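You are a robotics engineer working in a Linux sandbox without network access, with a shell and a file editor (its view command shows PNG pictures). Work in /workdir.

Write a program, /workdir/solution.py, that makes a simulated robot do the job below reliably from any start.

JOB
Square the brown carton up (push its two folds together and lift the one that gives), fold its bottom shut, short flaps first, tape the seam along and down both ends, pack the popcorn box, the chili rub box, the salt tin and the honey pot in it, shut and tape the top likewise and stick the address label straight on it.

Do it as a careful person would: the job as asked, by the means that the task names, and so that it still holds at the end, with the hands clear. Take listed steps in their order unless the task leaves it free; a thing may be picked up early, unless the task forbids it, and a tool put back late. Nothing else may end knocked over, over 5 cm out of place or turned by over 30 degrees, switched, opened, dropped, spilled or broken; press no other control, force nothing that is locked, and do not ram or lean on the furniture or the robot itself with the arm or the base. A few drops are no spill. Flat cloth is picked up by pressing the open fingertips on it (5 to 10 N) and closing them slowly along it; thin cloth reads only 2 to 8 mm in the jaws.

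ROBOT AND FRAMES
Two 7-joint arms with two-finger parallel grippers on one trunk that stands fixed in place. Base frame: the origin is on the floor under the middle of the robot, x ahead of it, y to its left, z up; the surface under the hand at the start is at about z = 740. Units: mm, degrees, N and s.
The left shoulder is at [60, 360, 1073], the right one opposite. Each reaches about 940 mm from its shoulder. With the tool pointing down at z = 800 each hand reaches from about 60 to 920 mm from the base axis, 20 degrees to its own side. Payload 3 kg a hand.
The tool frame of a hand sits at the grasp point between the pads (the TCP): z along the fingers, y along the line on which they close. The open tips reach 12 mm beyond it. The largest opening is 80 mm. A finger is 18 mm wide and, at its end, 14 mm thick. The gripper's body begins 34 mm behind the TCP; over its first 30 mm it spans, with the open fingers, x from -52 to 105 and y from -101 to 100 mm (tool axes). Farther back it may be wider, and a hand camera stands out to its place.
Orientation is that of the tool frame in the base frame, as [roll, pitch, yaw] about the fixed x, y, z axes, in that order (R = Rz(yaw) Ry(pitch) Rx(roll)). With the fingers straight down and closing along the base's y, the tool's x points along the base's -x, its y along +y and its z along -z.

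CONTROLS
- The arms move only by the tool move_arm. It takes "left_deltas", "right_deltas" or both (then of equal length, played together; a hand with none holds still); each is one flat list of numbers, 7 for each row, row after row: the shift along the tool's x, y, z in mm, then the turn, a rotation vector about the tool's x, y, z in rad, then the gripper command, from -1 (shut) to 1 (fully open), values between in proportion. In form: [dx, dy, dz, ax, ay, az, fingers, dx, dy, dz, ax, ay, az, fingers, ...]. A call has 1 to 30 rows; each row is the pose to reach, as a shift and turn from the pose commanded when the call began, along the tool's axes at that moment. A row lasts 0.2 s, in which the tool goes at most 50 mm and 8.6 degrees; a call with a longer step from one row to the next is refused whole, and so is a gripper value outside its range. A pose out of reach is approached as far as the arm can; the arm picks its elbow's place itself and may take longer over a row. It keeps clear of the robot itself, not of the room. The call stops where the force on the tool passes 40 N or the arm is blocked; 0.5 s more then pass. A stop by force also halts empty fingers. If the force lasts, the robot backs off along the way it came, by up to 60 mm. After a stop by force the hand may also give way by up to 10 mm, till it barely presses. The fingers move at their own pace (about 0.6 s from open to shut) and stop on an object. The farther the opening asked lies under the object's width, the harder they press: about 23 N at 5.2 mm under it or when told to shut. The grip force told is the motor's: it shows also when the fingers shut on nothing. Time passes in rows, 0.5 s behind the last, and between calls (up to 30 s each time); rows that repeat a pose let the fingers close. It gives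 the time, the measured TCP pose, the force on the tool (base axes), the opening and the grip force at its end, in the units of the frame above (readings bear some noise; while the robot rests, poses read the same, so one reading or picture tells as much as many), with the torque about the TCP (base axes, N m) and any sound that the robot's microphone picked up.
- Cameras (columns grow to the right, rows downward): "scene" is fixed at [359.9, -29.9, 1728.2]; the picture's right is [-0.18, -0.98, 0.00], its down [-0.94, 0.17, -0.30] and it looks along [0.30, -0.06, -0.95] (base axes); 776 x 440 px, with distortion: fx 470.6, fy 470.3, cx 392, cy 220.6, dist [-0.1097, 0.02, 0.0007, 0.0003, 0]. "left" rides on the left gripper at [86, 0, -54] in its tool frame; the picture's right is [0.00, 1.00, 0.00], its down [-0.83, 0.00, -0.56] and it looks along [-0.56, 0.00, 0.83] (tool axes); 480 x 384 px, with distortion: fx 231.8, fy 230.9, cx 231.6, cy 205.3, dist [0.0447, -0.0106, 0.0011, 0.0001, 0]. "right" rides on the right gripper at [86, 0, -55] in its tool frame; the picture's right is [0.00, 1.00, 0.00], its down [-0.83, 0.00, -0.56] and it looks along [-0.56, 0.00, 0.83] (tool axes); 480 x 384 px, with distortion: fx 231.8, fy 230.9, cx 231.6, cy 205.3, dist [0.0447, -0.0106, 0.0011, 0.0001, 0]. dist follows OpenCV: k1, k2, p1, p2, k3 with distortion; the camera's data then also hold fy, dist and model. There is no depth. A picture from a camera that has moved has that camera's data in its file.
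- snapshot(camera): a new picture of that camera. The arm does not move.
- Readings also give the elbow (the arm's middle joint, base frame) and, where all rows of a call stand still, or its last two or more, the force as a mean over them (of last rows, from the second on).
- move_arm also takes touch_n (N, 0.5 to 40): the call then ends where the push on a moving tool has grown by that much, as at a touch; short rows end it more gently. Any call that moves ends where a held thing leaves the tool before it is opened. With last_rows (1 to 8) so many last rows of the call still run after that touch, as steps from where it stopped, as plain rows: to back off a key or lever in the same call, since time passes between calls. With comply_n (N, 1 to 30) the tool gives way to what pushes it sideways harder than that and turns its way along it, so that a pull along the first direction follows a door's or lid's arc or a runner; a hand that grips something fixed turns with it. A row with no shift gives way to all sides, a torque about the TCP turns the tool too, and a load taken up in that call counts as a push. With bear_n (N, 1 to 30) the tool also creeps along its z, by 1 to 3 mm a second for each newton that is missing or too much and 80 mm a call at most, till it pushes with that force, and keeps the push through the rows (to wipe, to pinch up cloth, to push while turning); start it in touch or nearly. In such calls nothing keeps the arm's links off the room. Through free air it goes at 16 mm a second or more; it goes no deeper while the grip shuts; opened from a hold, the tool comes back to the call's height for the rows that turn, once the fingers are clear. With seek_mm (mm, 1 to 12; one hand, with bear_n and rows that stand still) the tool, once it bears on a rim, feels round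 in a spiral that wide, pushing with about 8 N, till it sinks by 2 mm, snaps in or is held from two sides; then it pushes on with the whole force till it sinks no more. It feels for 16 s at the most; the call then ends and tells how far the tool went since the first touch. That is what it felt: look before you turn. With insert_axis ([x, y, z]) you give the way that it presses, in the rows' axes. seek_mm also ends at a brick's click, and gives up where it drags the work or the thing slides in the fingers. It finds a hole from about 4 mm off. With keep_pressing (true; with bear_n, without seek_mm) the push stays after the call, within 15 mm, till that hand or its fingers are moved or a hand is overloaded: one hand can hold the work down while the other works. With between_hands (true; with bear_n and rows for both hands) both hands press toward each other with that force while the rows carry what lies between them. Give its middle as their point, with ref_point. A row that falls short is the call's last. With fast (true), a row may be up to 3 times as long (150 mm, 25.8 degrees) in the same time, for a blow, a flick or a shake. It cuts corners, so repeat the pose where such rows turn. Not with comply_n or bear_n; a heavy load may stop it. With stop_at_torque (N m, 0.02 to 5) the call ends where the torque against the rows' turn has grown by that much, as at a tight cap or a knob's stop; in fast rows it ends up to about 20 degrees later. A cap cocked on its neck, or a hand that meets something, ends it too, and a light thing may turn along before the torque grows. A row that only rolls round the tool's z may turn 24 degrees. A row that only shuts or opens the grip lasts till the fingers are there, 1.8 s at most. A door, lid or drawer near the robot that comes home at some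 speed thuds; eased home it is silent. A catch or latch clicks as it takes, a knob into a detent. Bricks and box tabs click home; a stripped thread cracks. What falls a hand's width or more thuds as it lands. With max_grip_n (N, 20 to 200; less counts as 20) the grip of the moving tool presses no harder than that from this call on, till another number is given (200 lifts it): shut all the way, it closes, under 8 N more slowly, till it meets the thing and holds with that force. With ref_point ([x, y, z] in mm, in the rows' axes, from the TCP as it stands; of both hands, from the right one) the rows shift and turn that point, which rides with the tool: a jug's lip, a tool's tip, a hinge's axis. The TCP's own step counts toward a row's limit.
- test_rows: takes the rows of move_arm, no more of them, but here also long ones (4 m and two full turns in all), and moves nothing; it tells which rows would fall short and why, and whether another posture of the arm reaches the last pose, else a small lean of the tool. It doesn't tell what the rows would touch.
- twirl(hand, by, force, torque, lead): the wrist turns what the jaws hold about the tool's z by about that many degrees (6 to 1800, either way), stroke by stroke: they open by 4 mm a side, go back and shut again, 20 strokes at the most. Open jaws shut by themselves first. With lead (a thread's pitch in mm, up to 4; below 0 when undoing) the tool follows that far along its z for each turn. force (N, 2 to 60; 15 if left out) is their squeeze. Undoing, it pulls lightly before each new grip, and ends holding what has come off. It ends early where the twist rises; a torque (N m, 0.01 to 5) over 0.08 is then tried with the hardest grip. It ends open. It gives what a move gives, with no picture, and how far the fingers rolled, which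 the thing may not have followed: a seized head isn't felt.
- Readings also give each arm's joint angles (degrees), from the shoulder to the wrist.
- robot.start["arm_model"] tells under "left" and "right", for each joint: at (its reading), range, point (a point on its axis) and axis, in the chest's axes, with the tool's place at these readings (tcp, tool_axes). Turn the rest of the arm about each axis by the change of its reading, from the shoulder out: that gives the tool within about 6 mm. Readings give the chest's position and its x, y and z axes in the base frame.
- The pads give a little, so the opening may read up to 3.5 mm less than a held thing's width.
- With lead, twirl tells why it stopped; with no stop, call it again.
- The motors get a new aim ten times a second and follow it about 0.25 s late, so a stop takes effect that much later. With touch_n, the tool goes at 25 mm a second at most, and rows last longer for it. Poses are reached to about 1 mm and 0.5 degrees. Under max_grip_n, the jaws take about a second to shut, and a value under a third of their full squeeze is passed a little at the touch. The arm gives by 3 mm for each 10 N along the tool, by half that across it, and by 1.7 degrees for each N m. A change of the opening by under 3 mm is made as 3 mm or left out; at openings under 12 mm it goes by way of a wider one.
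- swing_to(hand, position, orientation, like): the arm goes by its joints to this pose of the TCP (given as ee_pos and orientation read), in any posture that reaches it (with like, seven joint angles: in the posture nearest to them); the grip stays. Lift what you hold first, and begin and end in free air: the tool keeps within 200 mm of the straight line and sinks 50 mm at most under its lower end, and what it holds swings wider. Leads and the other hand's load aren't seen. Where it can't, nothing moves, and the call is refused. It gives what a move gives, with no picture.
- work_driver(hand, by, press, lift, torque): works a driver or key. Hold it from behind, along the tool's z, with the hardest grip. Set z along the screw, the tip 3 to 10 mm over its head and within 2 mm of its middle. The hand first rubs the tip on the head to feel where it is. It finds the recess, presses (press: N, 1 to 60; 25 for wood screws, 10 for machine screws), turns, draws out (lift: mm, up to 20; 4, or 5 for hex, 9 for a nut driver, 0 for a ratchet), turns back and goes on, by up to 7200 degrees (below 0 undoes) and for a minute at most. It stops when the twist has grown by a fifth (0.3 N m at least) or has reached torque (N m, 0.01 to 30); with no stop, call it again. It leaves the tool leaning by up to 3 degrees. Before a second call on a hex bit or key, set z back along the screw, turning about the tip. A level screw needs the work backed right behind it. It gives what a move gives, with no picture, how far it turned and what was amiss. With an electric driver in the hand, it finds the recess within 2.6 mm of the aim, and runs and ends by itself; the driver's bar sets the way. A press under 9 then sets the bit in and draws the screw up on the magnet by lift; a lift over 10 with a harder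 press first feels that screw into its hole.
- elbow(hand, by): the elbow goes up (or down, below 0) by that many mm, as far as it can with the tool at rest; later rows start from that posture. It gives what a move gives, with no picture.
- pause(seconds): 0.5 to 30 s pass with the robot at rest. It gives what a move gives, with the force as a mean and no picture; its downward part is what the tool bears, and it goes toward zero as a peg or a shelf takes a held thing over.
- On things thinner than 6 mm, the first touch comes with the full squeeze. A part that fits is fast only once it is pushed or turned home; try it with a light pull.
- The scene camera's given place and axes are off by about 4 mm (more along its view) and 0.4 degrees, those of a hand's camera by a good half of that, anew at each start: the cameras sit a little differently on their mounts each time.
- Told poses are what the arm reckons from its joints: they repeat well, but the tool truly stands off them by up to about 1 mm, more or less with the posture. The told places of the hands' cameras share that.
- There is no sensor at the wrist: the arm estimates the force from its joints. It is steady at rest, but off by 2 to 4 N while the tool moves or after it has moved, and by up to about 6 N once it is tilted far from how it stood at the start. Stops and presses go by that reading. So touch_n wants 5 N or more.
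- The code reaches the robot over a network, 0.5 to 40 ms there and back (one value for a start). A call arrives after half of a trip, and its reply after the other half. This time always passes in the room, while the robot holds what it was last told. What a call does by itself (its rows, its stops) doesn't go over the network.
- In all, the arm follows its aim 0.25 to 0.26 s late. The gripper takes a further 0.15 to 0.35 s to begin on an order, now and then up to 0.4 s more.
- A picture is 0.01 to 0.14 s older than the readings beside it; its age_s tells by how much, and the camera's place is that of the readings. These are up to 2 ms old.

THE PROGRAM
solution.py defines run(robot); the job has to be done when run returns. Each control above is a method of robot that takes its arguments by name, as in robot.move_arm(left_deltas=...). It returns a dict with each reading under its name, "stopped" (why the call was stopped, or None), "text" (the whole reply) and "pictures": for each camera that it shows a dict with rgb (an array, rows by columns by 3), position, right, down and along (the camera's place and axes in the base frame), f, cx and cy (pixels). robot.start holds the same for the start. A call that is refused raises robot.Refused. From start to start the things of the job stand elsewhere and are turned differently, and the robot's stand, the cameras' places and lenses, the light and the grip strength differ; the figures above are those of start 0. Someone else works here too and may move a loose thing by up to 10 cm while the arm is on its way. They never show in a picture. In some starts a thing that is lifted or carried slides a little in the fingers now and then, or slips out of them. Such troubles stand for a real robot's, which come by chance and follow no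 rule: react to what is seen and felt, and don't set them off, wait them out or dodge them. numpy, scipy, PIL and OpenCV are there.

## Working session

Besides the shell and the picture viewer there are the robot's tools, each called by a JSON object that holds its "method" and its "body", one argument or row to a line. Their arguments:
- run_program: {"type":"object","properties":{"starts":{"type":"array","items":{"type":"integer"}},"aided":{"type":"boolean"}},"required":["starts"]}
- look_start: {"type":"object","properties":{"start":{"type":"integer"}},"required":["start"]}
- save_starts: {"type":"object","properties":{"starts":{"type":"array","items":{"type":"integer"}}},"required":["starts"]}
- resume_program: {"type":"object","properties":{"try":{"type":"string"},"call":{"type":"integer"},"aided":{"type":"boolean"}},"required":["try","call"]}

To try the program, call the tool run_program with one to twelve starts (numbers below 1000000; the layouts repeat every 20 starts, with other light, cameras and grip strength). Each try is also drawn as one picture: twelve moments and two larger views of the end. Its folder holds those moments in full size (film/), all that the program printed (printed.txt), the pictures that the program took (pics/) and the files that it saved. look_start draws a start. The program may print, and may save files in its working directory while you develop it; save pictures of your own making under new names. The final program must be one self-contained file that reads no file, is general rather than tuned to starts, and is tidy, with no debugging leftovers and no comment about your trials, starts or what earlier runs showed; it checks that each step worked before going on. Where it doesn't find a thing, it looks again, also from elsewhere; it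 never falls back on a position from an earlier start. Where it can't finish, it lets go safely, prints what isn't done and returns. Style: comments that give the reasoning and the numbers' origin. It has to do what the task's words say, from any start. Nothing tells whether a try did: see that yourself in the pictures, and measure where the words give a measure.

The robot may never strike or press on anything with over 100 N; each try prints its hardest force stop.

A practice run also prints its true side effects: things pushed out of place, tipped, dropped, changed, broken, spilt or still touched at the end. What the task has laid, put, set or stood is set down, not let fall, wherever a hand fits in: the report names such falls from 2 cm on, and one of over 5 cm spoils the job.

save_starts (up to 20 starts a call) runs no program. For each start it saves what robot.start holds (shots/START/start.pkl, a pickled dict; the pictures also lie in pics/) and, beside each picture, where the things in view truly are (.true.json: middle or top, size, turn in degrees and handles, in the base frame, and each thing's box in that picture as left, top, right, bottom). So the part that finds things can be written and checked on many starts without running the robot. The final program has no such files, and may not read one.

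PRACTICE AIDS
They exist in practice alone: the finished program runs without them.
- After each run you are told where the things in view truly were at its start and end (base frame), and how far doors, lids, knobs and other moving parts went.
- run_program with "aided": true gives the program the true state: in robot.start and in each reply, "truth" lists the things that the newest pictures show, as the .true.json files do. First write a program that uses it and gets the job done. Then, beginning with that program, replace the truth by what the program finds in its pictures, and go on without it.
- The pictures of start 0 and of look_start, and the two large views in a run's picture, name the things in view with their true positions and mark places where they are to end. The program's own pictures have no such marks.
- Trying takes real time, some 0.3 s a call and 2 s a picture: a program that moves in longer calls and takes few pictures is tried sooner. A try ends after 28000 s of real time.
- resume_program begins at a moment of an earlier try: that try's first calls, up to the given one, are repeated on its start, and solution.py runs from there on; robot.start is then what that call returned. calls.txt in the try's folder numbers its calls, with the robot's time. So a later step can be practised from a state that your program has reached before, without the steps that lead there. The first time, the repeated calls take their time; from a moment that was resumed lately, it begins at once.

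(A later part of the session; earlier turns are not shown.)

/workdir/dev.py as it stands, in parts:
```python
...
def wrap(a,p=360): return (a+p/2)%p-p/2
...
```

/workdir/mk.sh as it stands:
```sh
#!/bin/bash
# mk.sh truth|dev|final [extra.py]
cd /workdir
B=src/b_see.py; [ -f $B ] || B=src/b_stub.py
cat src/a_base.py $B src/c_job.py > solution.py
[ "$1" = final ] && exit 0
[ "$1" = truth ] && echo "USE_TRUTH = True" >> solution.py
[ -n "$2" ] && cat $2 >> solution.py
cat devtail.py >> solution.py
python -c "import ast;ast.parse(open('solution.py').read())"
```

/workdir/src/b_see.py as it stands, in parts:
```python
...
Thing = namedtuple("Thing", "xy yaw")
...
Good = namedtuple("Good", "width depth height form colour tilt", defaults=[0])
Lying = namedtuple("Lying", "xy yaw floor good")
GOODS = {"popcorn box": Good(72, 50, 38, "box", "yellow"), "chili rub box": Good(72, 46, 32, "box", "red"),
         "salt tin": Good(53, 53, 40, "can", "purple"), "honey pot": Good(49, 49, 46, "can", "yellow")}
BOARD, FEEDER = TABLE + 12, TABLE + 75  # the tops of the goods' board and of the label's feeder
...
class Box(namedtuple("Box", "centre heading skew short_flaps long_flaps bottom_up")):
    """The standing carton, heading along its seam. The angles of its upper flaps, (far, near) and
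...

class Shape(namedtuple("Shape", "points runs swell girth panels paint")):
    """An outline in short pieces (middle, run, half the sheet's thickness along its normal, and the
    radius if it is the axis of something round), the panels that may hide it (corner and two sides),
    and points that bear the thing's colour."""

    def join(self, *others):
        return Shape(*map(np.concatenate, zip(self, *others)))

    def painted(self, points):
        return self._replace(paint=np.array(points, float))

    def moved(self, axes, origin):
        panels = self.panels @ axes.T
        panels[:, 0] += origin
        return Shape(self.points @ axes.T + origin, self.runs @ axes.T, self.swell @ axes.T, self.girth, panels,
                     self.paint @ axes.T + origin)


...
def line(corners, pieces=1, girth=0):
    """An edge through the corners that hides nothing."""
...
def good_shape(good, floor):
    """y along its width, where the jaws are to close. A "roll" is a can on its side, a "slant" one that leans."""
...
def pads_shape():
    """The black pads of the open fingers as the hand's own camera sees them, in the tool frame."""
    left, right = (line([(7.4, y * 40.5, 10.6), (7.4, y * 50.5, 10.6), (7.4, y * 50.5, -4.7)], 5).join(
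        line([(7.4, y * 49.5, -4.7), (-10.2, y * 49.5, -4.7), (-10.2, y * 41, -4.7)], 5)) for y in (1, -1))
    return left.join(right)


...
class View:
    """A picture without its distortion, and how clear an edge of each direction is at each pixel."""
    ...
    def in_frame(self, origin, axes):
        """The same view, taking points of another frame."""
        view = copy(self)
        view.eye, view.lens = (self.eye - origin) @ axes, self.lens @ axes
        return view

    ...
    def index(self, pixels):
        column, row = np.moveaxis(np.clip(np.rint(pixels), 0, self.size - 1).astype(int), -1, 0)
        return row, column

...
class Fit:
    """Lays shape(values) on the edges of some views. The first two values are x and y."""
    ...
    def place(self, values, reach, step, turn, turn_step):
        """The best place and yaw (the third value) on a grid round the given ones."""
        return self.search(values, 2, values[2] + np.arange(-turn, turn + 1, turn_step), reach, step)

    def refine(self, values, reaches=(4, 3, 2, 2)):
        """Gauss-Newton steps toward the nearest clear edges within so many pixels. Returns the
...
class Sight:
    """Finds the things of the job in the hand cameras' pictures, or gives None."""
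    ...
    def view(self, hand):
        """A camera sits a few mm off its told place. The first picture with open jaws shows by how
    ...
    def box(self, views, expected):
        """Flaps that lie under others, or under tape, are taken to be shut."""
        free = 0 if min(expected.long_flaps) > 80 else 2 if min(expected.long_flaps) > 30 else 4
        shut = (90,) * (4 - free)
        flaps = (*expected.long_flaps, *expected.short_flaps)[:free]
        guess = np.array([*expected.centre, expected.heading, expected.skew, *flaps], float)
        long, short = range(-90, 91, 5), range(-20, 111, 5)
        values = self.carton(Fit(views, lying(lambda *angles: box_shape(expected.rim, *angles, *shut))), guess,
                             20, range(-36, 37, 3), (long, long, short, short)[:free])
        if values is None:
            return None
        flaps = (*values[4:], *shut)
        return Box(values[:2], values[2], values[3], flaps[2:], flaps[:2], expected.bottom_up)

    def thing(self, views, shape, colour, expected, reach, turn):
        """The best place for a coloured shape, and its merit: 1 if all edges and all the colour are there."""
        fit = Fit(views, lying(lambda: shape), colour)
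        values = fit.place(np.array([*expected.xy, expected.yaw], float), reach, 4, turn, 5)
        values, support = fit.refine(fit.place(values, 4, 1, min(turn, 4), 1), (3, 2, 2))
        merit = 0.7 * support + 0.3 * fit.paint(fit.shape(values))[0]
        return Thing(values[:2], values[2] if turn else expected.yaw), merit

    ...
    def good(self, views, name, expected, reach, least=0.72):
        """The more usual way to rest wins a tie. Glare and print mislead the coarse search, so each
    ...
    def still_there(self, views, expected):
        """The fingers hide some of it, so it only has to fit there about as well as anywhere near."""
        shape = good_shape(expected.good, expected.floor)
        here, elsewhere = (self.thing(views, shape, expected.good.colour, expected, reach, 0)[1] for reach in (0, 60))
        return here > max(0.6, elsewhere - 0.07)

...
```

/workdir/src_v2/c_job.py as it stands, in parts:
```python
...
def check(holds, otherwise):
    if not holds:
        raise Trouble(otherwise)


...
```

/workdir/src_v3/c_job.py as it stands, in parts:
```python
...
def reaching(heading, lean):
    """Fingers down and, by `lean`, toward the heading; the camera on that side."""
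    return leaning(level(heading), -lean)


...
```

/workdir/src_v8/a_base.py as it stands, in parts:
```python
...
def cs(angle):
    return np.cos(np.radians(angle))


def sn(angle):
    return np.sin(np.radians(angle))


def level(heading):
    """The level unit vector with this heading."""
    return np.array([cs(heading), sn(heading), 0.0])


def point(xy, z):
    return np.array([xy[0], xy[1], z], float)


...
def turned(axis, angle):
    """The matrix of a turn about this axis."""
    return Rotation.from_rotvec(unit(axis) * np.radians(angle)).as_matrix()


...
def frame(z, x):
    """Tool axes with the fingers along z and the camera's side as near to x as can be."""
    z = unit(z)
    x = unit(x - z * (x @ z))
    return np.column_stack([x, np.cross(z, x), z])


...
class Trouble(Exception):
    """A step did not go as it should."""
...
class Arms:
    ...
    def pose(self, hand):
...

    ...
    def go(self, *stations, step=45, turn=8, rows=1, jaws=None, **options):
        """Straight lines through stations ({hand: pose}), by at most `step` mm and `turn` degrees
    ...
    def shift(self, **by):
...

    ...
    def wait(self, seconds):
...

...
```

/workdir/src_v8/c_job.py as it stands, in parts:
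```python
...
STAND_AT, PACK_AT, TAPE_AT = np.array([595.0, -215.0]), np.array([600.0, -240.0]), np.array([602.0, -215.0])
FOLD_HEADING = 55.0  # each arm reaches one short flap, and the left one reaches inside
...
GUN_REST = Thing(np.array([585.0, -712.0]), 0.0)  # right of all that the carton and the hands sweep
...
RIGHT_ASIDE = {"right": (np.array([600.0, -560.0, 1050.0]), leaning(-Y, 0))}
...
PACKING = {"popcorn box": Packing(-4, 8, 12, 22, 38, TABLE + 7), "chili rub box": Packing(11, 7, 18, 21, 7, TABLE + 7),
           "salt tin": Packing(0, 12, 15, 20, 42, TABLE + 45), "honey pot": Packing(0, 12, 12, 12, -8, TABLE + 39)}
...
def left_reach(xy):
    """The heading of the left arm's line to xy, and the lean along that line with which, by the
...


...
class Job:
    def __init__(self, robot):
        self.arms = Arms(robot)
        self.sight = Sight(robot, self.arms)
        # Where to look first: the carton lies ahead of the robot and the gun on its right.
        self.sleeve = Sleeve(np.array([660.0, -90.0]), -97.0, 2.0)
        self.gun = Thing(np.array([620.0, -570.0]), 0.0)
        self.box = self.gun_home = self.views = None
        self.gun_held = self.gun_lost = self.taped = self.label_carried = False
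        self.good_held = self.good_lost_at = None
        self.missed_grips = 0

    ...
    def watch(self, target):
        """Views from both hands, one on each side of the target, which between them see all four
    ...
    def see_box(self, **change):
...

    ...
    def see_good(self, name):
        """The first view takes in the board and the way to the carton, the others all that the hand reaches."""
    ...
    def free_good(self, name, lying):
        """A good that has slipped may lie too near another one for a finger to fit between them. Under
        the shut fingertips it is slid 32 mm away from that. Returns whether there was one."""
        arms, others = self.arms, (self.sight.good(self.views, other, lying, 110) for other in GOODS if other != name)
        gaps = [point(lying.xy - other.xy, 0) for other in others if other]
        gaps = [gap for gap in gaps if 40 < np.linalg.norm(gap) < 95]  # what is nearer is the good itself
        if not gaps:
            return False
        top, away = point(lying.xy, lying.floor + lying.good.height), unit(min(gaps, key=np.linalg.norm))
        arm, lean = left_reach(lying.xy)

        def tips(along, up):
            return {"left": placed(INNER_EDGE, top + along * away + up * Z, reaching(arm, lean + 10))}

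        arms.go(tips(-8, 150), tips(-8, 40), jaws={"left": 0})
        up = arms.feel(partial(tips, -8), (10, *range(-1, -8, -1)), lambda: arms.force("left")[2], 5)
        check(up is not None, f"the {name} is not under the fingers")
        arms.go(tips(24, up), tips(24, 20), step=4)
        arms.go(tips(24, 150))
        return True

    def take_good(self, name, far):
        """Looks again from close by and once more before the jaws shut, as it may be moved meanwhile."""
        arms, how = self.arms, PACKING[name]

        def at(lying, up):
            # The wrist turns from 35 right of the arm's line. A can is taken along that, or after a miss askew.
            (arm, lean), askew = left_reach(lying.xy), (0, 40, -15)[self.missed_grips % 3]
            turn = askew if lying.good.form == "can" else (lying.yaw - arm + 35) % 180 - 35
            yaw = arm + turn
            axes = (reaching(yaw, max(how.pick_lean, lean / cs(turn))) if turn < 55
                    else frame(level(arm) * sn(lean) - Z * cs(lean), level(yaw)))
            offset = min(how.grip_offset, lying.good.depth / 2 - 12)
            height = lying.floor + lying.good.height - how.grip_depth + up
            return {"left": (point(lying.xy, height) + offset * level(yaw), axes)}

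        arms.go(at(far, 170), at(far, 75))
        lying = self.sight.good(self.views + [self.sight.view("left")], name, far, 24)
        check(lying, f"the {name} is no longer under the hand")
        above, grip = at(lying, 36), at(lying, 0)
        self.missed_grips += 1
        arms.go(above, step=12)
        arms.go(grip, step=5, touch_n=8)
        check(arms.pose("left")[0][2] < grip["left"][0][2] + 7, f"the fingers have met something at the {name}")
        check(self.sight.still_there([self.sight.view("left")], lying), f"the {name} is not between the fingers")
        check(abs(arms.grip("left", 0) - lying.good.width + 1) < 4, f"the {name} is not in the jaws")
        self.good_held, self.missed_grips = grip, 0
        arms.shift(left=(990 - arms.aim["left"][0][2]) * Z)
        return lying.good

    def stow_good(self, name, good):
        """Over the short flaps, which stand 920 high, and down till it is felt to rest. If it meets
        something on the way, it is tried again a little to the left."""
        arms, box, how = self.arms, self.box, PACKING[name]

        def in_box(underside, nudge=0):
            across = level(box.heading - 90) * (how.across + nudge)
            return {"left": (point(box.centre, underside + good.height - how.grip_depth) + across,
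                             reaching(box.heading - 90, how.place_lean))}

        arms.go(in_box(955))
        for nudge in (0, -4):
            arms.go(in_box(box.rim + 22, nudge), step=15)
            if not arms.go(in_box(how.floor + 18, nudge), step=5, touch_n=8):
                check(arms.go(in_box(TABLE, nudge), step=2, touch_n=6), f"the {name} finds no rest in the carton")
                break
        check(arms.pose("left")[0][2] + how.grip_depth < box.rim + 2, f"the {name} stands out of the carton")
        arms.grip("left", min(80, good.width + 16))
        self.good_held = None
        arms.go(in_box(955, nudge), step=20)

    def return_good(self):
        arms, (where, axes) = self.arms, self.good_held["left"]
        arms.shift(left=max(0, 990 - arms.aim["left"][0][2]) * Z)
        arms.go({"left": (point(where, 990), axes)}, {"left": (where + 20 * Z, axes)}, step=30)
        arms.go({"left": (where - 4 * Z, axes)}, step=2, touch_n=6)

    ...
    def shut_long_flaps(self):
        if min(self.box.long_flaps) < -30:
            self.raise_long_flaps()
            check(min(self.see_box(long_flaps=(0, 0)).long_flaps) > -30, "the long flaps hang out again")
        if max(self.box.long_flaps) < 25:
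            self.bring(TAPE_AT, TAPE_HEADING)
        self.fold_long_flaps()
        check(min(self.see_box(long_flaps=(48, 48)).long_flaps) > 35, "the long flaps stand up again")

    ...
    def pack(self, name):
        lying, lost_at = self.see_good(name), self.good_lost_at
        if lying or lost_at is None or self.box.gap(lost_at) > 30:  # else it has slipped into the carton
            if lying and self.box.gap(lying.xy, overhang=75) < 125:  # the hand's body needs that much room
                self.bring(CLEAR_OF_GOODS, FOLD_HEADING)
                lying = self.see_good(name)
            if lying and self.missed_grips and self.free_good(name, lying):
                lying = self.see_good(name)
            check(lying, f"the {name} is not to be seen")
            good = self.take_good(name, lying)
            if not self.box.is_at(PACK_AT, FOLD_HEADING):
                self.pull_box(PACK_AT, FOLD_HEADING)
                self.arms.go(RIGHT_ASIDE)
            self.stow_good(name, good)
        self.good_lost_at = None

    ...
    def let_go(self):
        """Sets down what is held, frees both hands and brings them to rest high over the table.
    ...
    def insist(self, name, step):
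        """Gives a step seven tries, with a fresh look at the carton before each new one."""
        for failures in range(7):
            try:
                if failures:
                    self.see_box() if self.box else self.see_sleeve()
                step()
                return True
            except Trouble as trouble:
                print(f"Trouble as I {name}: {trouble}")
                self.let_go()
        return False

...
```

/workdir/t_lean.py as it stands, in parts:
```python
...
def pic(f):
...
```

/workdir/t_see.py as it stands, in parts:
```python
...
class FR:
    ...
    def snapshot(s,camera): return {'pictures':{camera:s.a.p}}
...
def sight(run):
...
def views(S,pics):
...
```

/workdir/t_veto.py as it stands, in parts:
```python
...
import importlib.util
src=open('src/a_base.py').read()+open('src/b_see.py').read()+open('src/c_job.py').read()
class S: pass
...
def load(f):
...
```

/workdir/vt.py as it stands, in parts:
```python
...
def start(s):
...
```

```bash
cd /workdir && export OMP_NUM_THREADS=1; cat > t_still.py <<'EOF'
from t_lean import *
import pickle
from t_veto import load
from multiprocessing import Pool
def one(f):
    d=pickle.load(open(f,'rb'))
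    if not d.get('last'): return None
    name=d['args'][0]; t=d['T'].get(name)
    if t and (t.get('tilt',0)>5 or abs(t['foot_top_z'][0]-752)>2): return None
    d,vs=load(f); e=S.Thing(np.array(d['args'][1][0]),d['args'][1][1]); g=S.GOODS[name]; sh=S.good_shape(g,752); s=S.Sight(None,None)
    h,el=(s.thing(vs,sh,g.colour,e,r,0)[1] for r in(0,60))
    return f[5:22],name,round(float(np.linalg.norm(e.xy-t['centre'][:2]))) if t else 99,round(h,2),round(el,2)
F=[f for f in sorted(glob.glob('runs/0[6-9]*/d*_good.pkl')) if f[5:8] in('065','071','077','085','091','064')]
with Pool(2) as P: R=[r for r in P.map(one,F,8) if r]
print(len(R))
for n in S.GOODS: print(n,np.percentile([r[3] for r in R if r[1]==n and r[2]<6],[0,5,25,50]),np.max([r[4]-r[3] for r in R if r[1]==n and r[2]<6]))
for r in R:
    if r[2]>=6: print(r)
sg=S.Sight(None,None)
for s,ns in((224,(268,270,273)),(225,(284,286,289)),(235,(269,271,274)),(235,(300,303,306))):
    def tool(p):
        R=np.array([p[k] for k in('right','down','along')]); loc=np.array([[0,1,0],[-.83,0,-.56],[-.56,0,.83]]); loc/=np.linalg.norm(loc,axis=1,keepdims=True); A=R.T@loc
        return np.array(p['position'])-A@[86,0,-54],A
    p=pic(sorted(glob.glob(f'runs/092_start{s}/pics/02*_left.png'))[0]); fit=S.Fit([S.View(p).in_frame(*tool(p))],lambda sh:S.pads_shape().moved(np.eye(3),sh)); m,sup=fit.refine(fit.place(np.zeros(3),8,1,8,1))
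    vs=[]
    for n in ns: p=pic(f'runs/092_start{s}/pics/{n}_left.png'); v=S.View(p); v.eye-=tool(p)[1]@m; vs.append(v)
    l=sg.good(vs[:1],'salt tin',S.Thing(np.array([755.,60]),0.),200); l=sg.good(vs[:2],'salt tin',l,24)
    print(s,m.round(1),l.xy.round(1),l.floor,l.good.form,[sg.thing(vs[2:],S.good_shape(l.good,l.floor),'purple',l,r,0) for r in(0,60)])
EOF
time timeout 280 python t_still.py
```

```text
251
popcorn box [0.79 0.86 0.95 0.98] 0.0
chili rub box [0.5    0.6605 0.8525 0.94  ] 0.26
salt tin [0.46   0.584  0.7675 0.835 ] 0.030000000000000027
honey pot [0.65   0.7825 0.91   0.98  ] 0.0
('064_start50/d043_', 'honey pot', 44, np.float64(0.57), np.float64(0.92))
('071_start60/d021_', 'popcorn box', 40, np.float64(0.6), np.float64(0.64))
('085_start114/d023', 'popcorn box', 28, np.float64(0.59), np.float64(0.98))
('085_start47/d038_', 'salt tin', 69, np.float64(0.31), np.float64(0.62))
224 [-2.2  0.7  1.1] [800.   33.9] 752.0 can [(Thing(xy=array([804.54796612,  38.52988225]), yaw=0.0), np.float64(0.43222784092221894)), (Thing(xy=array([782.20809715,  71.3440652 ]), yaw=0.0), np.float64(0.6782821425286402))]
225 [ 2.2 -0.9 -1.3] [793.7  28.9] 752.0 can [(Thing(xy=array([790.64007101,  28.86973771]), yaw=0.0), np.float64(0.38797131091352133)), (Thing(xy=array([757.56116639,  37.22656688]), yaw=0.0), np.float64(0.20212171483975544))]
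235 [ 1.5  0.8 -0.8] [800.   24.8] 752.0 can [(Thing(xy=array([803.43480839,  25.12784887]), yaw=0.0), np.float64(0.13624277915268362)), (Thing(xy=array([755.45587383,  43.69465619]), yaw=0.0), np.float64(0.44162703587768676))]
235 [ 1.5  0.8 -0.8] [723.3  66.2] 752.0 can [(Thing(xy=array([723.10092495,  66.38900077]), yaw=0.0), np.float64(0.7220935199268443)), (Thing(xy=array([723.10092495,  66.38900077]), yaw=0.0), np.float64(0.7220935199268443))]
real	0m39.532s
user	0m50.428s
sys	0m3.990s
```

```bash
cd /workdir && python - <<'EOF'
p='src/b_see.py'; s=open(p).read()
s=s.replace("2 if min(expected.long_flaps) > 30 else 4","2 if min(expected.long_flaps) > 25 else 4")
s=s.replace("return here > max(0.6, elsewhere - 0.07)","return here > max(0.5, elsewhere - 0.07)")
open(p,'w').write(s)
p='src/c_job.py'; s=open(p).read()
def rep(a,b):
    global s
    assert s.count(a)==1,a
    s=s.replace(a,b)
rep('''        check(min(self.see_box(long_flaps=(48, 48)).long_flaps) > 35, "the long flaps stand up again")''',
'''        # They rest at 40 to 55 degrees, but a flap that is seen edge on may read 10 less.
        check(min(self.see_box(long_flaps=(48, 48)).long_flaps) > 25, "the long flaps stand up again")''')
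rep("self.taped = self.label_carried = False\n","self.taped = self.hemmed_in = self.label_carried = False\n")
old=s[s.index("    def take_good(self, name, far):"):s.index("    def stow_good(")]
new='''    def take_good(self, name, far):
        """Looks again from close by and once more before the jaws shut, as it may be moved meanwhile.
        A good that has tumbled fits its model only roughly from so near; then the jaws' width decides."""
        arms, how = self.arms, PACKING[name]
        tumbled = self.hemmed_in or self.good_lost_at is not None

        def at(lying, up):
            # The wrist turns from 35 right of the arm's line. A can is taken along that, or after a miss askew.
            (arm, lean), askew = left_reach(lying.xy), (0, 40, -15)[self.missed_grips % 3]
            turn = askew if lying.good.form == "can" else (lying.yaw - arm + 35) % 180 - 35
            # Off the board it may lie beside the feeder, which the hand's body clears only when upright.
            yaw, wanted = arm + turn, 0 if self.hemmed_in or lying.floor < BOARD else how.pick_lean
            axes = (reaching(yaw, max(wanted, lean / cs(turn))) if turn < 55
                    else frame(level(arm) * sn(lean) - Z * cs(lean), level(yaw)))
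            offset = min(how.grip_offset, lying.good.depth / 2 - 12)
            height = lying.floor + lying.good.height - how.grip_depth + up
            return {"left": (point(lying.xy, height) + offset * level(yaw), axes)}

        arms.go(at(far, 170), at(far, 75))
        lying = self.sight.good(self.views + [self.sight.view("left")], name, far, 24, 0.55 if tumbled else 0.72)
        check(lying, f"the {name} is no longer under the hand")
        above, grip = at(lying, 36), at(lying, 0)
        self.missed_grips += 1
        arms.go(above, step=12)
        arms.go(grip, step=5, touch_n=8)
        if arms.pose("left")[0][2] > grip["left"][0][2] + 7:
            self.hemmed_in = True
            raise Trouble(f"the hand has met something at the {name}")
        check(tumbled or self.sight.still_there([self.sight.view("left")], lying), f"the {name} has been moved")
        check(abs(arms.grip("left", 0) - lying.good.width + 1) < 4, f"the {name} is not in the jaws")
        self.good_held, self.missed_grips, self.hemmed_in = grip, 0, False
        arms.shift(left=(990 - arms.aim["left"][0][2]) * Z)
        return lying.good

'''
s=s.replace(old,new)
rep("if lying and self.missed_grips and self.free_good(name, lying):","if lying and self.hemmed_in and self.free_good(name, lying):")
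open(p,'w').write(s)
EOF
grep -h "TROUBLE\|FREED" runs/091_start*/log.txt runs/090_start*/log.txt | sort | uniq -c
```

```text
     26 FREED
      5 TROUBLE chili rub box the chili rub box is not between the fingers
      1 TROUBLE chili rub box the fingers have met something at the chili rub box
      1 TROUBLE honey pot stopped in row 5 (left hand): the held thing left the tool; the commanded pose is now the measured one
      1 TROUBLE honey pot stopped in row 6 (left hand): the held thing left the tool; the commanded pose is now the measured one
      6 TROUBLE honey pot the fingers have met something at the honey pot
      1 TROUBLE honey pot the honey pot is no longer under the hand
     13 TROUBLE popcorn box the fingers have met something at the popcorn box
      1 TROUBLE popcorn box the popcorn box is not under the fingers
      1 TROUBLE salt tin stopped in row 7 (left hand): the held thing left the tool; the commanded pose is now the measured one
     10 TROUBLE salt tin the fingers have met something at the salt tin
      3 TROUBLE salt tin the salt tin is not between the fingers
```

```bash
cd /workdir && python - <<'EOF'
p='src/c_job.py'; s=open(p).read()
def rep(a,b):
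    global s
    assert s.count(a)==1,a
    s=s.replace(a,b)
rep("self.taped = self.hemmed_in = self.label_carried = False\n","self.taped = self.label_carried = False\n")
old=s[s.index("    def take_good(self, name, far):"):s.index("    def stow_good(")]
new='''    def take_good(self, name, far):
        """Looks again from close by and once more before the jaws shut, as it may be moved meanwhile.
        A good that has tumbled fits its model only roughly from so near; then the jaws' width decides."""
        arms, how, missed = self.arms, PACKING[name], self.missed_grips
        tumbled = missed > 1 or self.good_lost_at is not None

        def at(lying, up):
            # The wrist turns from 35 right of the arm's line. A can is taken along that, or after a miss askew.
            (arm, lean), askew = left_reach(lying.xy), (0, 40, -15)[missed % 3]
            turn = askew if lying.good.form == "can" else (lying.yaw - arm + 35) % 180 - 35
            # Off the board it may lie beside the feeder, which the hand's body clears only when upright.
            yaw, wanted = arm + turn, 0 if missed and lying.floor < BOARD else how.pick_lean
            axes = (reaching(yaw, max(wanted, lean / cs(turn))) if turn < 55
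                    else frame(level(arm) * sn(lean) - Z * cs(lean), level(yaw)))
            offset = min(how.grip_offset, lying.good.depth / 2 - 12)
            return {"left": (point(lying.xy, lying.top - how.grip_depth + up) + offset * level(yaw), axes)}

        arms.go(at(far, 170), at(far, 75))
        lying = self.sight.good(self.views + [self.sight.view("left")], name, far, 24, 0.55 if tumbled else 0.72)
        check(lying, f"the {name} is no longer under the hand")
        self.missed_grips += 1
        arms.go(at(lying, 36), step=12)
        arms.go(at(lying, 0), step=5, touch_n=8)
        check(arms.pose("left")[0][2] < lying.top + 3, f"the hand has met something at the {name}")  # 9 of the tips
        check(tumbled or self.sight.still_there([self.sight.view("left")], lying), f"the {name} has been moved")
        check(abs(arms.grip("left", 0) - lying.good.width + 1) < 4, f"the {name} is not in the jaws")
        self.good_held, self.missed_grips = dict(arms.aim), 0
        arms.shift(left=(990 - arms.aim["left"][0][2]) * Z)
        return lying.good

'''
s=s.replace(old,new)
rep("if lying and self.hemmed_in and self.free_good(name, lying):","if lying and self.missed_grips > 1 and self.free_good(name, lying):")
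rep("top, away = point(lying.xy, lying.floor + lying.good.height), unit","top, away = point(lying.xy, lying.top), unit")
rep("Gives a step seven tries","Gives a step ten tries"); rep("for failures in range(7):","for failures in range(10):")
rep("self.good_held, self.missed_grips = dict(arms.aim), 0",'self.good_held, self.missed_grips = arms.aim["left"], 0')
rep('arms, (where, axes) = self.arms, self.good_held["left"]','arms, (where, axes) = self.arms, self.good_held')
open(p,'w').write(s)
p='src/b_see.py'; s=open(p).read()
rep('Lying = namedtuple("Lying", "xy yaw floor good")\n','')
rep('''class Shape(namedtuple(''','''class Lying(namedtuple("Lying", "xy yaw floor good")):
    """A good where it is seen, with the height of what it rests on."""

    @property
    def top(self):
        return self.floor + self.good.height


class Shape(namedtuple(''')
open(p,'w').write(s)
EOF
cat > x13.py <<'EOF'
TRACE=()
def experiment(robot):
    import dev
    j=Job(robot); j.box=Box(PACK_AT,FOLD_HEADING,0,(0,0),(-70,-70),False); j.good_lost_at=np.array([826.,120]); j.gun=GUN_REST; j.gun_home=GUN_REST
    j.see_box()
    print(j.insist('honey',partial(j.pack,'honey pot'))); j.see_box()
    print([t for t in j.views[0].pic['truth'].values() if 'honey' in t['name']])
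EOF
./mk.sh dev x13.py
```

```text
(no output)
```

{"method": "resume_program", "body": {
  "try": "092_start230",
  "call": 300,
  "aided": true
}}

```text
start 230: the program ran to its end; ended at 606 s after 24 calls; force stops 0; side effects: none; picture: runs/094_start230/film.png
truly, at the start (base frame, mm): brown carton middle [650.0, -186.0, 742.0], turned -121.0 degrees; popcorn box middle [709.0, 43.0, 771.0], turned -104.0 degrees; brown carton inside top [610.0, -162.0, 818.0], turned -121.0 degrees; chili rub box middle [733.0, 146.0, 768.0], turned -104.0 degrees; salt tin middle [803.0, 23.0, 772.0], turned -104.0 degrees; honey pot middle [826.0, 120.0, 775.0], turned -104.0 degrees; address label middle [534.0, 68.0, 815.0], turned -107.0 degrees; label feeder middle [559.0, 60.0, 777.0], turned -107.0 degrees; brown carton back bottom flap middle [495.0, -267.0, 751.0], turned to 0.0 degrees (shut 90.0, open 0.0); brown carton right bottom flap middle [480.0, -299.0, 744.0], turned to -0.0 degrees (shut 90.0, open 0.0); brown carton back wall middle [573.0, -314.0, 751.0], turned to 178.0 degrees (shut 90.0, open 0.0); brown carton right wall middle [555.0, -345.0, 744.0], turned to 2.0 degrees (shut 90.0, open 0.0); brown carton back top flap middle [651.0, -361.0, 751.0], turned to 0.0 degrees (shut 90.0, open 0.0); brown carton right top flap middle [630.0, -389.0, 744.0], turned to -0.0 degrees (shut 90.0, open 0.0); brown carton front bottom flap middle [572.0, -139.0, 742.0], turned to 0.0 degrees (shut 90.0, open 0.0); brown carton left bottom flap middle [593.0, -111.0, 748.0], turned to 0.0 degrees (shut 90.0, open 0.0)
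truly, at the end (base frame, mm): brown carton middle [538.0, -196.0, 795.0], turned 55.0 degrees; popcorn box middle [638.0, -264.0, 764.0], turned -124.0 degrees; brown carton inside top [601.0, -241.0, 748.0], turned 55.0 degrees; chili rub box middle [597.0, -235.0, 761.0], turned -125.0 degrees; salt tin middle [638.0, -264.0, 803.0], turned -114.0 degrees; honey pot middle [595.0, -239.0, 800.0], turned -116.0 degrees; address label middle [534.0, 68.0, 815.0], turned -107.0 degrees; brown carton left top flap middle [537.0, -330.0, 882.0], turned to 0.0 degrees (shut 90.0, open 0.0); brown carton right top flap middle [666.0, -148.0, 882.0], turned to -0.0 degrees (shut 90.0, open 0.0); brown carton back top flap middle [695.0, -303.0, 860.0], turned to -71.8 degrees (shut 90.0, open 0.0); brown carton front top flap middle [508.0, -175.0, 860.0], turned to -72.2 degrees (shut 90.0, open 0.0); brown carton left wall middle [537.0, -330.0, 795.0], turned to 88.6 degrees (shut 90.0, open 0.0); brown carton right wall middle [666.0, -148.0, 795.0], turned to 88.6 degrees (shut 90.0, open 0.0); brown carton back wall middle [665.0, -282.0, 795.0], turned to 91.4 degrees (shut 90.0, open 0.0); label feeder middle [559.0, 60.0, 777.0], turned -107.0 degrees; brown carton left bottom flap middle [558.0, -299.0, 746.0], turned to 89.9 degrees (shut 90.0, open 0.0)
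truly, parts that move: brown carton back bottom flap turns from 90 (shut) to 0 (open) degrees: 0 at the start, 0 to 0 on the way, 0 at the end; brown carton right bottom flap turns from 90 (shut) to 0 (open) degrees: -0 at the start, -0 to 89.9 on the way, 89.9 at the end; brown carton back wall turns from 90 (shut) to 0 (open) degrees: 178 at the start, 91.4 to 178 on the way, 91.4 at the end; brown carton right wall turns from 90 (shut) to 0 (open) degrees: 2 at the start, 2 to 88.6 on the way, 88.6 at the end; brown carton back top flap turns from 90 (shut) to 0 (open) degrees: 0 at the start, -71.8 to 0 on the way, -71.8 at the end; brown carton right top flap turns from 90 (shut) to 0 (open) degrees: -0 at the start, -0 to -0 on the way, -0 at the end; brown carton front bottom flap turns from 90 (shut) to 0 (open) degrees: 0 at the start, 0 to 90.2 on the way, 90.2 at the end; brown carton left bottom flap turns from 90 (shut) to 0 (open) degrees: 0 at the start, 0 to 89.9 on the way, 89.9 at the end
True
[{'name': 'honey pot', 'centre': [595.0, -239.0, 800.0], 'size': [49.0, 49.0, 46.0], 'yaw': -116.0, 'tilt': 177, 'foot_top_z': [776.0, 825.0]}]
```

```bash
cd /workdir && grep -v "  q " runs/094_start230/log.txt | cut -c1-200
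```

```text
   mount left (-2.7,-0.2,4.4)
   mount right (-0.3,-0.3,-0.4)
[3] d2 box  ((601.9,-239.7),55.1,1.2,(-0.7,-0.1),(-73.8,-71.1),False) ERR (0,-1.2,0.1,-0.2,-0.7,-0.1,-1.6,0.7) s[0.86]
[6] d3 good honey pot ((654.3,64.3),164.4,750,46) ERR (1.3,1.3,185.4) s[0.86]
[8] d4 good honey pot ((655,62.6),164.4,752,46) ERR (2,-0.4,185.4) s[0.85]
   grip left 48.4 29.0
   [15] stow_good:1387 STOP row 13 (left hand): changed by as much as was asked  
   [18] stow_good:1388 STOP row 8 (left hand): changed by as much as was asked  
[24] d5 box  ((601.8,-240),55,1.1,(-0.8,-0.1),(-74.5,-71.5),False) ERR (-0.1,-1.5,-0,-0.3,-0.8,-0.1,-2.3,0.3) s[0.85]
real 68 cpu 8
```

```bash
cd /workdir && cat > x14.py <<'EOF'
TRACE=()
def experiment(robot):
    import dev
    j=Job(robot); a=j.arms; x=robot.start['right_ee_pos']; seed=int(abs(x[0]*10+x[1]*7)); rng=np.random.default_rng(seed)
    j.watch(np.array([640.,-200,800])); res=[]; j.box=Box(np.array([540.,-300]),90.,0,(0,0),(0,0),False)
    a.go(RIGHT_ASIDE); a.go({'left':(np.array([705.,5,990]),reaching(0,15))})
    T={t['name']:t for t in robot.snapshot(camera='left')['truth']}
    f,b=T['label feeder'],T['gift board']; fh,bh=dev.wrap(f['yaw']+90,180),dev.wrap(b['yaw']+90,180); fc,bc=point(f['centre'],0),point(b['centre'],0)
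    def fetch(name):
        for attempt in range(7):
            try:
                lying=j.see_good(name); t=j.views[0].pic['truth'].get(name)
                if not attempt and t: dev.log('  LIES',name,t['centre'],t['tilt'])
                if lying and j.missed_grips>1 and j.free_good(name,lying): dev.log('FREED'); res.append('F'); lying=j.see_good(name)
                check(lying,'not seen'); g=j.take_good(name,lying); j.good_lost_at=None; return attempt,g
            except Trouble as t:
                dev.log('TROUBLE',name,t); j.let_go(); j.watch(np.array([640.,-200,800]))
                if 'not seen' in str(t): break
        j.missed_grips=0; return 9,None
    U=rng.uniform
    spots={'gap':lambda r:fc+level(fh)*(60+r+U(2,10))+level(fh+90)*U(-40,40),'left':lambda r:fc+level(fh+90)*(60+r+U(3,10))+level(fh)*U(0,50),
           'edge':lambda r:bc+level(bh+90)*(105+U(2,12))+level(bh)*U(-70,0),'redge':lambda r:bc-level(bh+90)*(105+U(2,12))+level(bh)*U(-70,0)}
    for n,name in enumerate(PACKING):
      try:
        k,good=fetch(name); res.append(f'{name[0]}{k}')
        if k==9: continue
        for where in (('left',),('edge',),('gap','redge','left'),('gap','edge','gap','left'))[n]:
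            can=n>1; q=point(spots[where](30 if can else 40),U(806,825)); j.good_held=None
            B=turned(level(U(0,360)),U(0,10))@reaching((fh+U(-20,20)) if where=='gap' else fh+U(-20,40),0)
            a.go({'left':(point(q,990),B)},{'left':(point(q,860),B)}); a.go({'left':(q,B)},step=5,touch_n=6); a.grip('left',80); a.go({'left':(point(q,960),B)}); a.wait(2)
            j.good_lost_at=q[:2]; k,good=fetch(name); res.append(f'{where}:{k}{good.form[0] if good else ""}')
            if k==9: break
        else:
            at=point(((500,-330),(510,-265),(570,-265),(600,-200))[n],0); A=reaching(-45,20); j.good_held=None
            a.go({'left':(at+955*Z,A)}); a.go({'left':(at+815*Z,A)},step=20); a.go({'left':(at+760*Z,A)},step=3,touch_n=6); a.grip('left',80); a.go({'left':(at+955*Z,A)})
      except Trouble as t: dev.log('SETUP',t); res.append('S'); j.let_go(); j.watch(np.array([640.,-200,800]))
    print(' '.join(res))
EOF
./mk.sh dev x14.py
```

```text
(no output)
```

{"method": "run_program", "body": {
  "starts": [130,134,136,139],
  "aided": true
}}

```text
start 130: the program ran to its end; ended at 1010 s after 542 calls; force stops 7, the hardest at 48 N; side effects: none; picture: runs/095_start130/film.png
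truly, at the start (base frame, mm): brown carton middle [650.0, -186.0, 742.0], turned -121.0 degrees; popcorn box middle [709.0, 43.0, 771.0], turned -104.0 degrees; brown carton inside top [610.0, -162.0, 818.0], turned -121.0 degrees; chili rub box middle [733.0, 146.0, 768.0], turned -104.0 degrees; salt tin middle [803.0, 23.0, 772.0], turned -104.0 degrees; honey pot middle [826.0, 120.0, 775.0], turned -104.0 degrees; address label middle [534.0, 68.0, 815.0], turned -107.0 degrees; brown carton back wall middle [573.0, -314.0, 751.0], turned to 178.0 degrees (shut 90.0, open 0.0); brown carton back top flap middle [651.0, -361.0, 751.0], turned to 0.0 degrees (shut 90.0, open 0.0); brown carton back bottom flap middle [495.0, -267.0, 751.0], turned to 0.0 degrees (shut 90.0, open 0.0); brown carton front top flap middle [728.0, -233.0, 742.0], turned to 0.0 degrees (shut 90.0, open 0.0); red tape gun middle [649.0, -579.0, 769.0], turned 12.0 degrees; brown carton left wall middle [668.0, -156.0, 748.0], turned to 2.0 degrees (shut 90.0, open 0.0); brown carton left top flap middle [743.0, -201.0, 748.0], turned to 0.0 degrees (shut 90.0, open 0.0); brown carton front bottom flap middle [572.0, -139.0, 742.0], turned to 0.0 degrees (shut 90.0, open 0.0); brown carton left bottom flap middle [593.0, -111.0, 748.0], turned to 0.0 degrees (shut 90.0, open 0.0)
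truly, at the end (base frame, mm): brown carton middle [651.0, -187.0, 746.0], turned -122.0 degrees; popcorn box middle [507.0, -337.0, 768.0], turned -135.0 degrees; brown carton inside top [609.0, -165.0, 822.0], turned -122.0 degrees; chili rub box middle [725.0, 230.0, 763.0], turned -101.0 degrees; salt tin middle [654.0, 65.0, 769.0], turned -82.0 degrees; honey pot middle [619.0, 180.0, 764.0], turned -134.0 degrees; address label middle [534.0, 68.0, 815.0], turned -107.0 degrees; brown carton back top flap middle [649.0, -363.0, 749.0], turned to 0.0 degrees (shut 90.0, open 0.0); brown carton left bottom flap middle [595.0, -112.0, 753.0], turned to 0.4 degrees (shut 90.0, open 0.0); label feeder middle [559.0, 60.0, 777.0], turned -107.0 degrees; brown carton back wall middle [572.0, -315.0, 749.0], turned to 178.0 degrees (shut 90.0, open 0.0); brown carton left wall middle [669.0, -158.0, 753.0], turned to 2.0 degrees (shut 90.0, open 0.0); brown carton front bottom flap middle [573.0, -139.0, 746.0], turned to 0.0 degrees (shut 90.0, open 0.0); brown carton front top flap middle [728.0, -236.0, 746.0], turned to 0.0 degrees (shut 90.0, open 0.0); brown carton left top flap middle [744.0, -204.0, 753.0], turned to 0.0 degrees (shut 90.0, open 0.0); brown carton back bottom flap middle [494.0, -267.0, 749.0], turned to 0.0 degrees (shut 90.0, open 0.0)
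truly, parts that move: brown carton back wall turns from 90 (shut) to 0 (open) degrees: 178 at the start, 178 to 178 on the way, 178 at the end; brown carton back top flap turns from 90 (shut) to 0 (open) degrees: 0 at the start, 0 to 0 on the way, 0 at the end; brown carton back bottom flap turns from 90 (shut) to 0 (open) degrees: 0 at the start, 0 to 0 on the way, 0 at the end; brown carton front top flap turns from 90 (shut) to 0 (open) degrees: 0 at the start, 0 to 0 on the way, 0 at the end; brown carton left wall turns from 90 (shut) to 0 (open) degrees: 2 at the start, 2 to 2 on the way, 2 at the end; brown carton left top flap turns from 90 (shut) to 0 (open) degrees: 0 at the start, 0 to 0 on the way, 0 at the end; brown carton front bottom flap turns from 90 (shut) to 0 (open) degrees: 0 at the start, 0 to 0 on the way, 0 at the end; brown carton left bottom flap turns from 90 (shut) to 0 (open) degrees: 0 at the start, 0 to 0.4 on the way, 0.4 at the end
p0 left:1b c0 edge:9 s0 gap:9 h1 gap:0c edge:0r gap:9

start 134: the program ran to its end; ended at 1881 s after 881 calls; force stops 14, the hardest at 48 N; side effects: none; picture: runs/095_start134/film.png
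truly, at the start (base frame, mm): brown carton middle [628.0, -185.0, 742.0], turned -90.0 degrees; popcorn box middle [700.0, 32.0, 771.0], turned -90.0 degrees; brown carton inside top [581.0, -185.0, 818.0], turned -90.0 degrees; chili rub box middle [700.0, 138.0, 768.0], turned -90.0 degrees; salt tin middle [796.0, 35.0, 772.0], turned -90.0 degrees; honey pot middle [796.0, 135.0, 775.0], turned -90.0 degrees; address label middle [537.0, 60.0, 815.0], turned -90.0 degrees; brown carton back bottom flap middle [537.0, -335.0, 751.0], turned to 0.0 degrees (shut 90.0, open 0.0); brown carton front bottom flap middle [537.0, -185.0, 742.0], turned to 0.0 degrees (shut 90.0, open 0.0); brown carton left bottom flap middle [541.0, -150.0, 748.0], turned to 0.0 degrees (shut 90.0, open 0.0); brown carton right bottom flap middle [541.0, -370.0, 744.0], turned to -0.0 degrees (shut 90.0, open 0.0); brown carton back wall middle [628.0, -335.0, 751.0], turned to 178.0 degrees (shut 90.0, open 0.0); brown carton left wall middle [628.0, -150.0, 748.0], turned to 2.0 degrees (shut 90.0, open 0.0); label feeder middle [563.0, 60.0, 777.0], turned -90.0 degrees; brown carton right wall middle [628.0, -370.0, 744.0], turned to 2.0 degrees (shut 90.0, open 0.0); gift board middle [748.0, 85.0, 746.0], turned -90.0 degrees
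truly, at the end (base frame, mm): brown carton middle [628.0, -185.0, 742.0], turned -90.0 degrees; brown carton inside top [581.0, -185.0, 818.0], turned -90.0 degrees; chili rub box middle [705.0, 178.0, 768.0], turned -77.0 degrees; salt tin middle [572.0, 154.0, 798.0], turned -121.0 degrees; honey pot middle [686.0, 278.0, 764.0], turned 19.0 degrees; address label middle [537.0, 59.0, 815.0], turned -91.0 degrees; brown carton back wall middle [628.0, -335.0, 751.0], turned to 178.0 degrees (shut 90.0, open 0.0); label feeder middle [563.0, 59.0, 777.0], turned -91.0 degrees; brown carton right wall middle [628.0, -370.0, 744.0], turned to 2.0 degrees (shut 90.0, open 0.0); brown carton back top flap middle [720.0, -335.0, 751.0], turned to 0.0 degrees (shut 90.0, open 0.0); brown carton left wall middle [628.0, -150.0, 748.0], turned to 2.0 degrees (shut 90.0, open 0.0); brown carton back bottom flap middle [537.0, -335.0, 751.0], turned to 0.0 degrees (shut 90.0, open 0.0); brown carton right top flap middle [716.0, -370.0, 744.0], turned to -0.0 degrees (shut 90.0, open 0.0); brown carton left top flap middle [716.0, -150.0, 748.0], turned to 0.0 degrees (shut 90.0, open 0.0); brown carton right bottom flap middle [541.0, -370.0, 744.0], turned to -0.0 degrees (shut 90.0, open 0.0); brown carton left bottom flap middle [541.0, -150.0, 748.0], turned to 0.0 degrees (shut 90.0, open 0.0)
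truly, parts that move: brown carton back bottom flap turns from 90 (shut) to 0 (open) degrees: 0 at the start, 0 to 0 on the way, 0 at the end; brown carton front bottom flap turns from 90 (shut) to 0 (open) degrees: 0 at the start, 0 to 0 on the way, 0 at the end; brown carton left bottom flap turns from 90 (shut) to 0 (open) degrees: 0 at the start, 0 to 0 on the way, 0 at the end; brown carton right bottom flap turns from 90 (shut) to 0 (open) degrees: -0 at the start, -0 to -0 on the way, -0 at the end; brown carton back wall turns from 90 (shut) to 0 (open) degrees: 178 at the start, 178 to 178 on the way, 178 at the end; brown carton left wall turns from 90 (shut) to 0 (open) degrees: 2 at the start, 2 to 2 on the way, 2 at the end; brown carton right wall turns from 90 (shut) to 0 (open) degrees: 2 at the start, 2 to 2 on the way, 2 at the end; brown carton back top flap turns from 90 (shut) to 0 (open) degrees: 0 at the start, 0 to 0 on the way, 0 at the end
p0 left:9 c0 edge:9 s0 F gap:4c redge:0s left:9 h0 gap:1c edge:9

start 136: the program ran to its end; ended at 702 s after 392 calls; force stops 9, the hardest at 49 N; side effects: none; picture: runs/095_start136/film.png
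truly, at the start (base frame, mm): brown carton middle [624.0, -167.0, 742.0], turned -99.0 degrees; popcorn box middle [709.0, 34.0, 771.0], turned -96.0 degrees; brown carton inside top [578.0, -160.0, 818.0], turned -99.0 degrees; chili rub box middle [721.0, 139.0, 768.0], turned -96.0 degrees; salt tin middle [805.0, 26.0, 772.0], turned -96.0 degrees; honey pot middle [816.0, 125.0, 775.0], turned -96.0 degrees; address label middle [541.0, 83.0, 815.0], turned -85.0 degrees; label feeder middle [567.0, 85.0, 777.0], turned -85.0 degrees; brown carton back bottom flap middle [510.0, -301.0, 751.0], turned to 0.0 degrees (shut 90.0, open 0.0); brown carton right bottom flap middle [508.0, -336.0, 744.0], turned to -0.0 degrees (shut 90.0, open 0.0); brown carton back wall middle [600.0, -315.0, 751.0], turned to 178.0 degrees (shut 90.0, open 0.0); brown carton right wall middle [594.0, -350.0, 744.0], turned to 2.0 degrees (shut 90.0, open 0.0); gift board middle [763.0, 81.0, 746.0], turned -96.0 degrees; brown carton back top flap middle [690.0, -330.0, 751.0], turned to 0.0 degrees (shut 90.0, open 0.0); brown carton right top flap middle [681.0, -364.0, 744.0], turned to -0.0 degrees (shut 90.0, open 0.0); brown carton front bottom flap middle [534.0, -153.0, 742.0], turned to 0.0 degrees (shut 90.0, open 0.0)
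truly, at the end (base frame, mm): popcorn box middle [586.0, 193.0, 759.0], turned -62.0 degrees; brown carton inside top [578.0, -160.0, 818.0], turned -99.0 degrees; chili rub box middle [501.0, -256.0, 768.0], turned -135.0 degrees; salt tin middle [574.0, 178.0, 804.0], turned -152.0 degrees; honey pot middle [599.0, -199.0, 775.0], turned -158.0 degrees; address label middle [542.0, 82.0, 815.0], turned -86.0 degrees; brown carton left wall middle [630.0, -133.0, 748.0], turned to 2.0 degrees (shut 90.0, open 0.0); brown carton front bottom flap middle [534.0, -153.0, 742.0], turned to 0.0 degrees (shut 90.0, open 0.0); brown carton left bottom flap middle [543.0, -119.0, 748.0], turned to 0.0 degrees (shut 90.0, open 0.0); brown carton back wall middle [600.0, -315.0, 751.0], turned to 178.0 degrees (shut 90.0, open 0.0); brown carton front top flap middle [714.0, -182.0, 742.0], turned to 0.0 degrees (shut 90.0, open 0.0); brown carton left top flap middle [716.0, -147.0, 748.0], turned to 0.3 degrees (shut 90.0, open 0.0); brown carton back bottom flap middle [510.0, -301.0, 751.0], turned to 0.5 degrees (shut 90.0, open 0.0); brown carton back top flap middle [690.0, -330.0, 751.0], turned to 0.0 degrees (shut 90.0, open 0.0); brown carton right wall middle [594.0, -350.0, 744.0], turned to 2.0 degrees (shut 90.0, open 0.0); brown carton right bottom flap middle [508.0, -336.0, 744.0], turned to -0.1 degrees (shut 90.0, open 0.0)
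truly, parts that move: brown carton back bottom flap turns from 90 (shut) to 0 (open) degrees: 0 at the start, 0 to 0.5 on the way, 0.5 at the end; brown carton right bottom flap turns from 90 (shut) to 0 (open) degrees: -0 at the start, -0.1 to -0 on the way, -0.1 at the end; brown carton back wall turns from 90 (shut) to 0 (open) degrees: 178 at the start, 178 to 178 on the way, 178 at the end; brown carton right wall turns from 90 (shut) to 0 (open) degrees: 2 at the start, 2 to 2 on the way, 2 at the end; brown carton back top flap turns from 90 (shut) to 0 (open) degrees: 0 at the start, 0 to 0 on the way, 0 at the end; brown carton right top flap turns from 90 (shut) to 0 (open) degrees: -0 at the start, -0 to -0 on the way, -0 at the end; brown carton front bottom flap turns from 90 (shut) to 0 (open) degrees: 0 at the start, 0 to 0 on the way, 0 at the end; brown carton left wall turns from 90 (shut) to 0 (open) degrees: 2 at the start, 2 to 2 on the way, 2 at the end
p1 left:9 c0 edge:0b s0 gap:0s redge:0r S h0 gap:1c edge:0c gap:1c left:1c

start 139: the program ran to its end; ended at 1071 s after 529 calls; force stops 11, the hardest at 49 N; side effects: none; picture: runs/095_start139/film.png
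truly, at the start (base frame, mm): brown carton middle [658.0, -201.0, 742.0], turned -83.0 degrees; popcorn box middle [705.0, 30.0, 771.0], turned -96.0 degrees; brown carton inside top [612.0, -206.0, 818.0], turned -83.0 degrees; chili rub box middle [716.0, 135.0, 768.0], turned -96.0 degrees; salt tin middle [801.0, 23.0, 772.0], turned -96.0 degrees; honey pot middle [812.0, 122.0, 775.0], turned -96.0 degrees; address label middle [525.0, 31.0, 815.0], turned -82.0 degrees; label feeder middle [551.0, 35.0, 777.0], turned -82.0 degrees; brown carton back bottom flap middle [585.0, -360.0, 751.0], turned to 0.0 degrees (shut 90.0, open 0.0); brown carton front bottom flap middle [568.0, -211.0, 742.0], turned to 0.0 degrees (shut 90.0, open 0.0); brown carton right bottom flap middle [593.0, -395.0, 744.0], turned to -0.0 degrees (shut 90.0, open 0.0); brown carton left bottom flap middle [567.0, -176.0, 748.0], turned to 0.0 degrees (shut 90.0, open 0.0); gift board middle [758.0, 77.0, 746.0], turned -96.0 degrees; brown carton back wall middle [676.0, -350.0, 751.0], turned to 178.0 degrees (shut 90.0, open 0.0); brown carton right wall middle [680.0, -385.0, 744.0], turned to 2.0 degrees (shut 90.0, open 0.0); brown carton left wall middle [654.0, -166.0, 748.0], turned to 2.0 degrees (shut 90.0, open 0.0)
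truly, at the end (base frame, mm): popcorn box middle [564.0, 146.0, 759.0], turned -98.0 degrees; brown carton inside top [612.0, -206.0, 818.0], turned -83.0 degrees; chili rub box middle [500.0, -256.0, 762.0], turned -133.0 degrees; salt tin middle [552.0, 135.0, 804.0], turned -169.0 degrees; honey pot middle [601.0, -202.0, 775.0], turned -46.0 degrees; address label middle [528.0, 21.0, 815.0], turned -83.0 degrees; brown carton left bottom flap middle [568.0, -176.0, 748.0], turned to 0.4 degrees (shut 90.0, open 0.0); brown carton front bottom flap middle [568.0, -212.0, 742.0], turned to 0.0 degrees (shut 90.0, open 0.0); brown carton left wall middle [654.0, -166.0, 748.0], turned to 2.0 degrees (shut 90.0, open 0.0); brown carton left top flap middle [741.0, -156.0, 748.0], turned to 0.4 degrees (shut 90.0, open 0.0); brown carton back bottom flap middle [585.0, -361.0, 751.0], turned to 0.0 degrees (shut 90.0, open 0.0); brown carton front top flap middle [749.0, -190.0, 742.0], turned to -0.0 degrees (shut 90.0, open 0.0); brown carton back wall middle [676.0, -350.0, 751.0], turned to 178.0 degrees (shut 90.0, open 0.0); red tape gun middle [634.0, -575.0, 769.0], turned -3.0 degrees; brown carton right bottom flap middle [593.0, -395.0, 744.0], turned to -0.0 degrees (shut 90.0, open 0.0); label feeder middle [553.0, 24.0, 777.0], turned -83.0 degrees
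truly, parts that move: brown carton back bottom flap turns from 90 (shut) to 0 (open) degrees: 0 at the start, 0 to 0 on the way, 0 at the end; brown carton front bottom flap turns from 90 (shut) to 0 (open) degrees: 0 at the start, 0 to 0 on the way, 0 at the end; brown carton right bottom flap turns from 90 (shut) to 0 (open) degrees: -0 at the start, -0 to -0 on the way, -0 at the end; brown carton left bottom flap turns from 90 (shut) to 0 (open) degrees: 0 at the start, 0 to 0.4 on the way, 0.4 at the end; brown carton back wall turns from 90 (shut) to 0 (open) degrees: 178 at the start, 178 to 178 on the way, 178 at the end; brown carton right wall turns from 90 (shut) to 0 (open) degrees: 2 at the start, 2 to 2 on the way, 2 at the end; brown carton left wall turns from 90 (shut) to 0 (open) degrees: 2 at the start, 2 to 2 on the way, 2 at the end; brown carton back top flap turns from 90 (shut) to 0 (open) degrees: 0 at the start, 0 to 0 on the way, 0 at the end
p0 left:9 c0 edge:0b s0 gap:1c redge:0r left:9 h0 gap:1c edge:0r gap:0r left:0r
```

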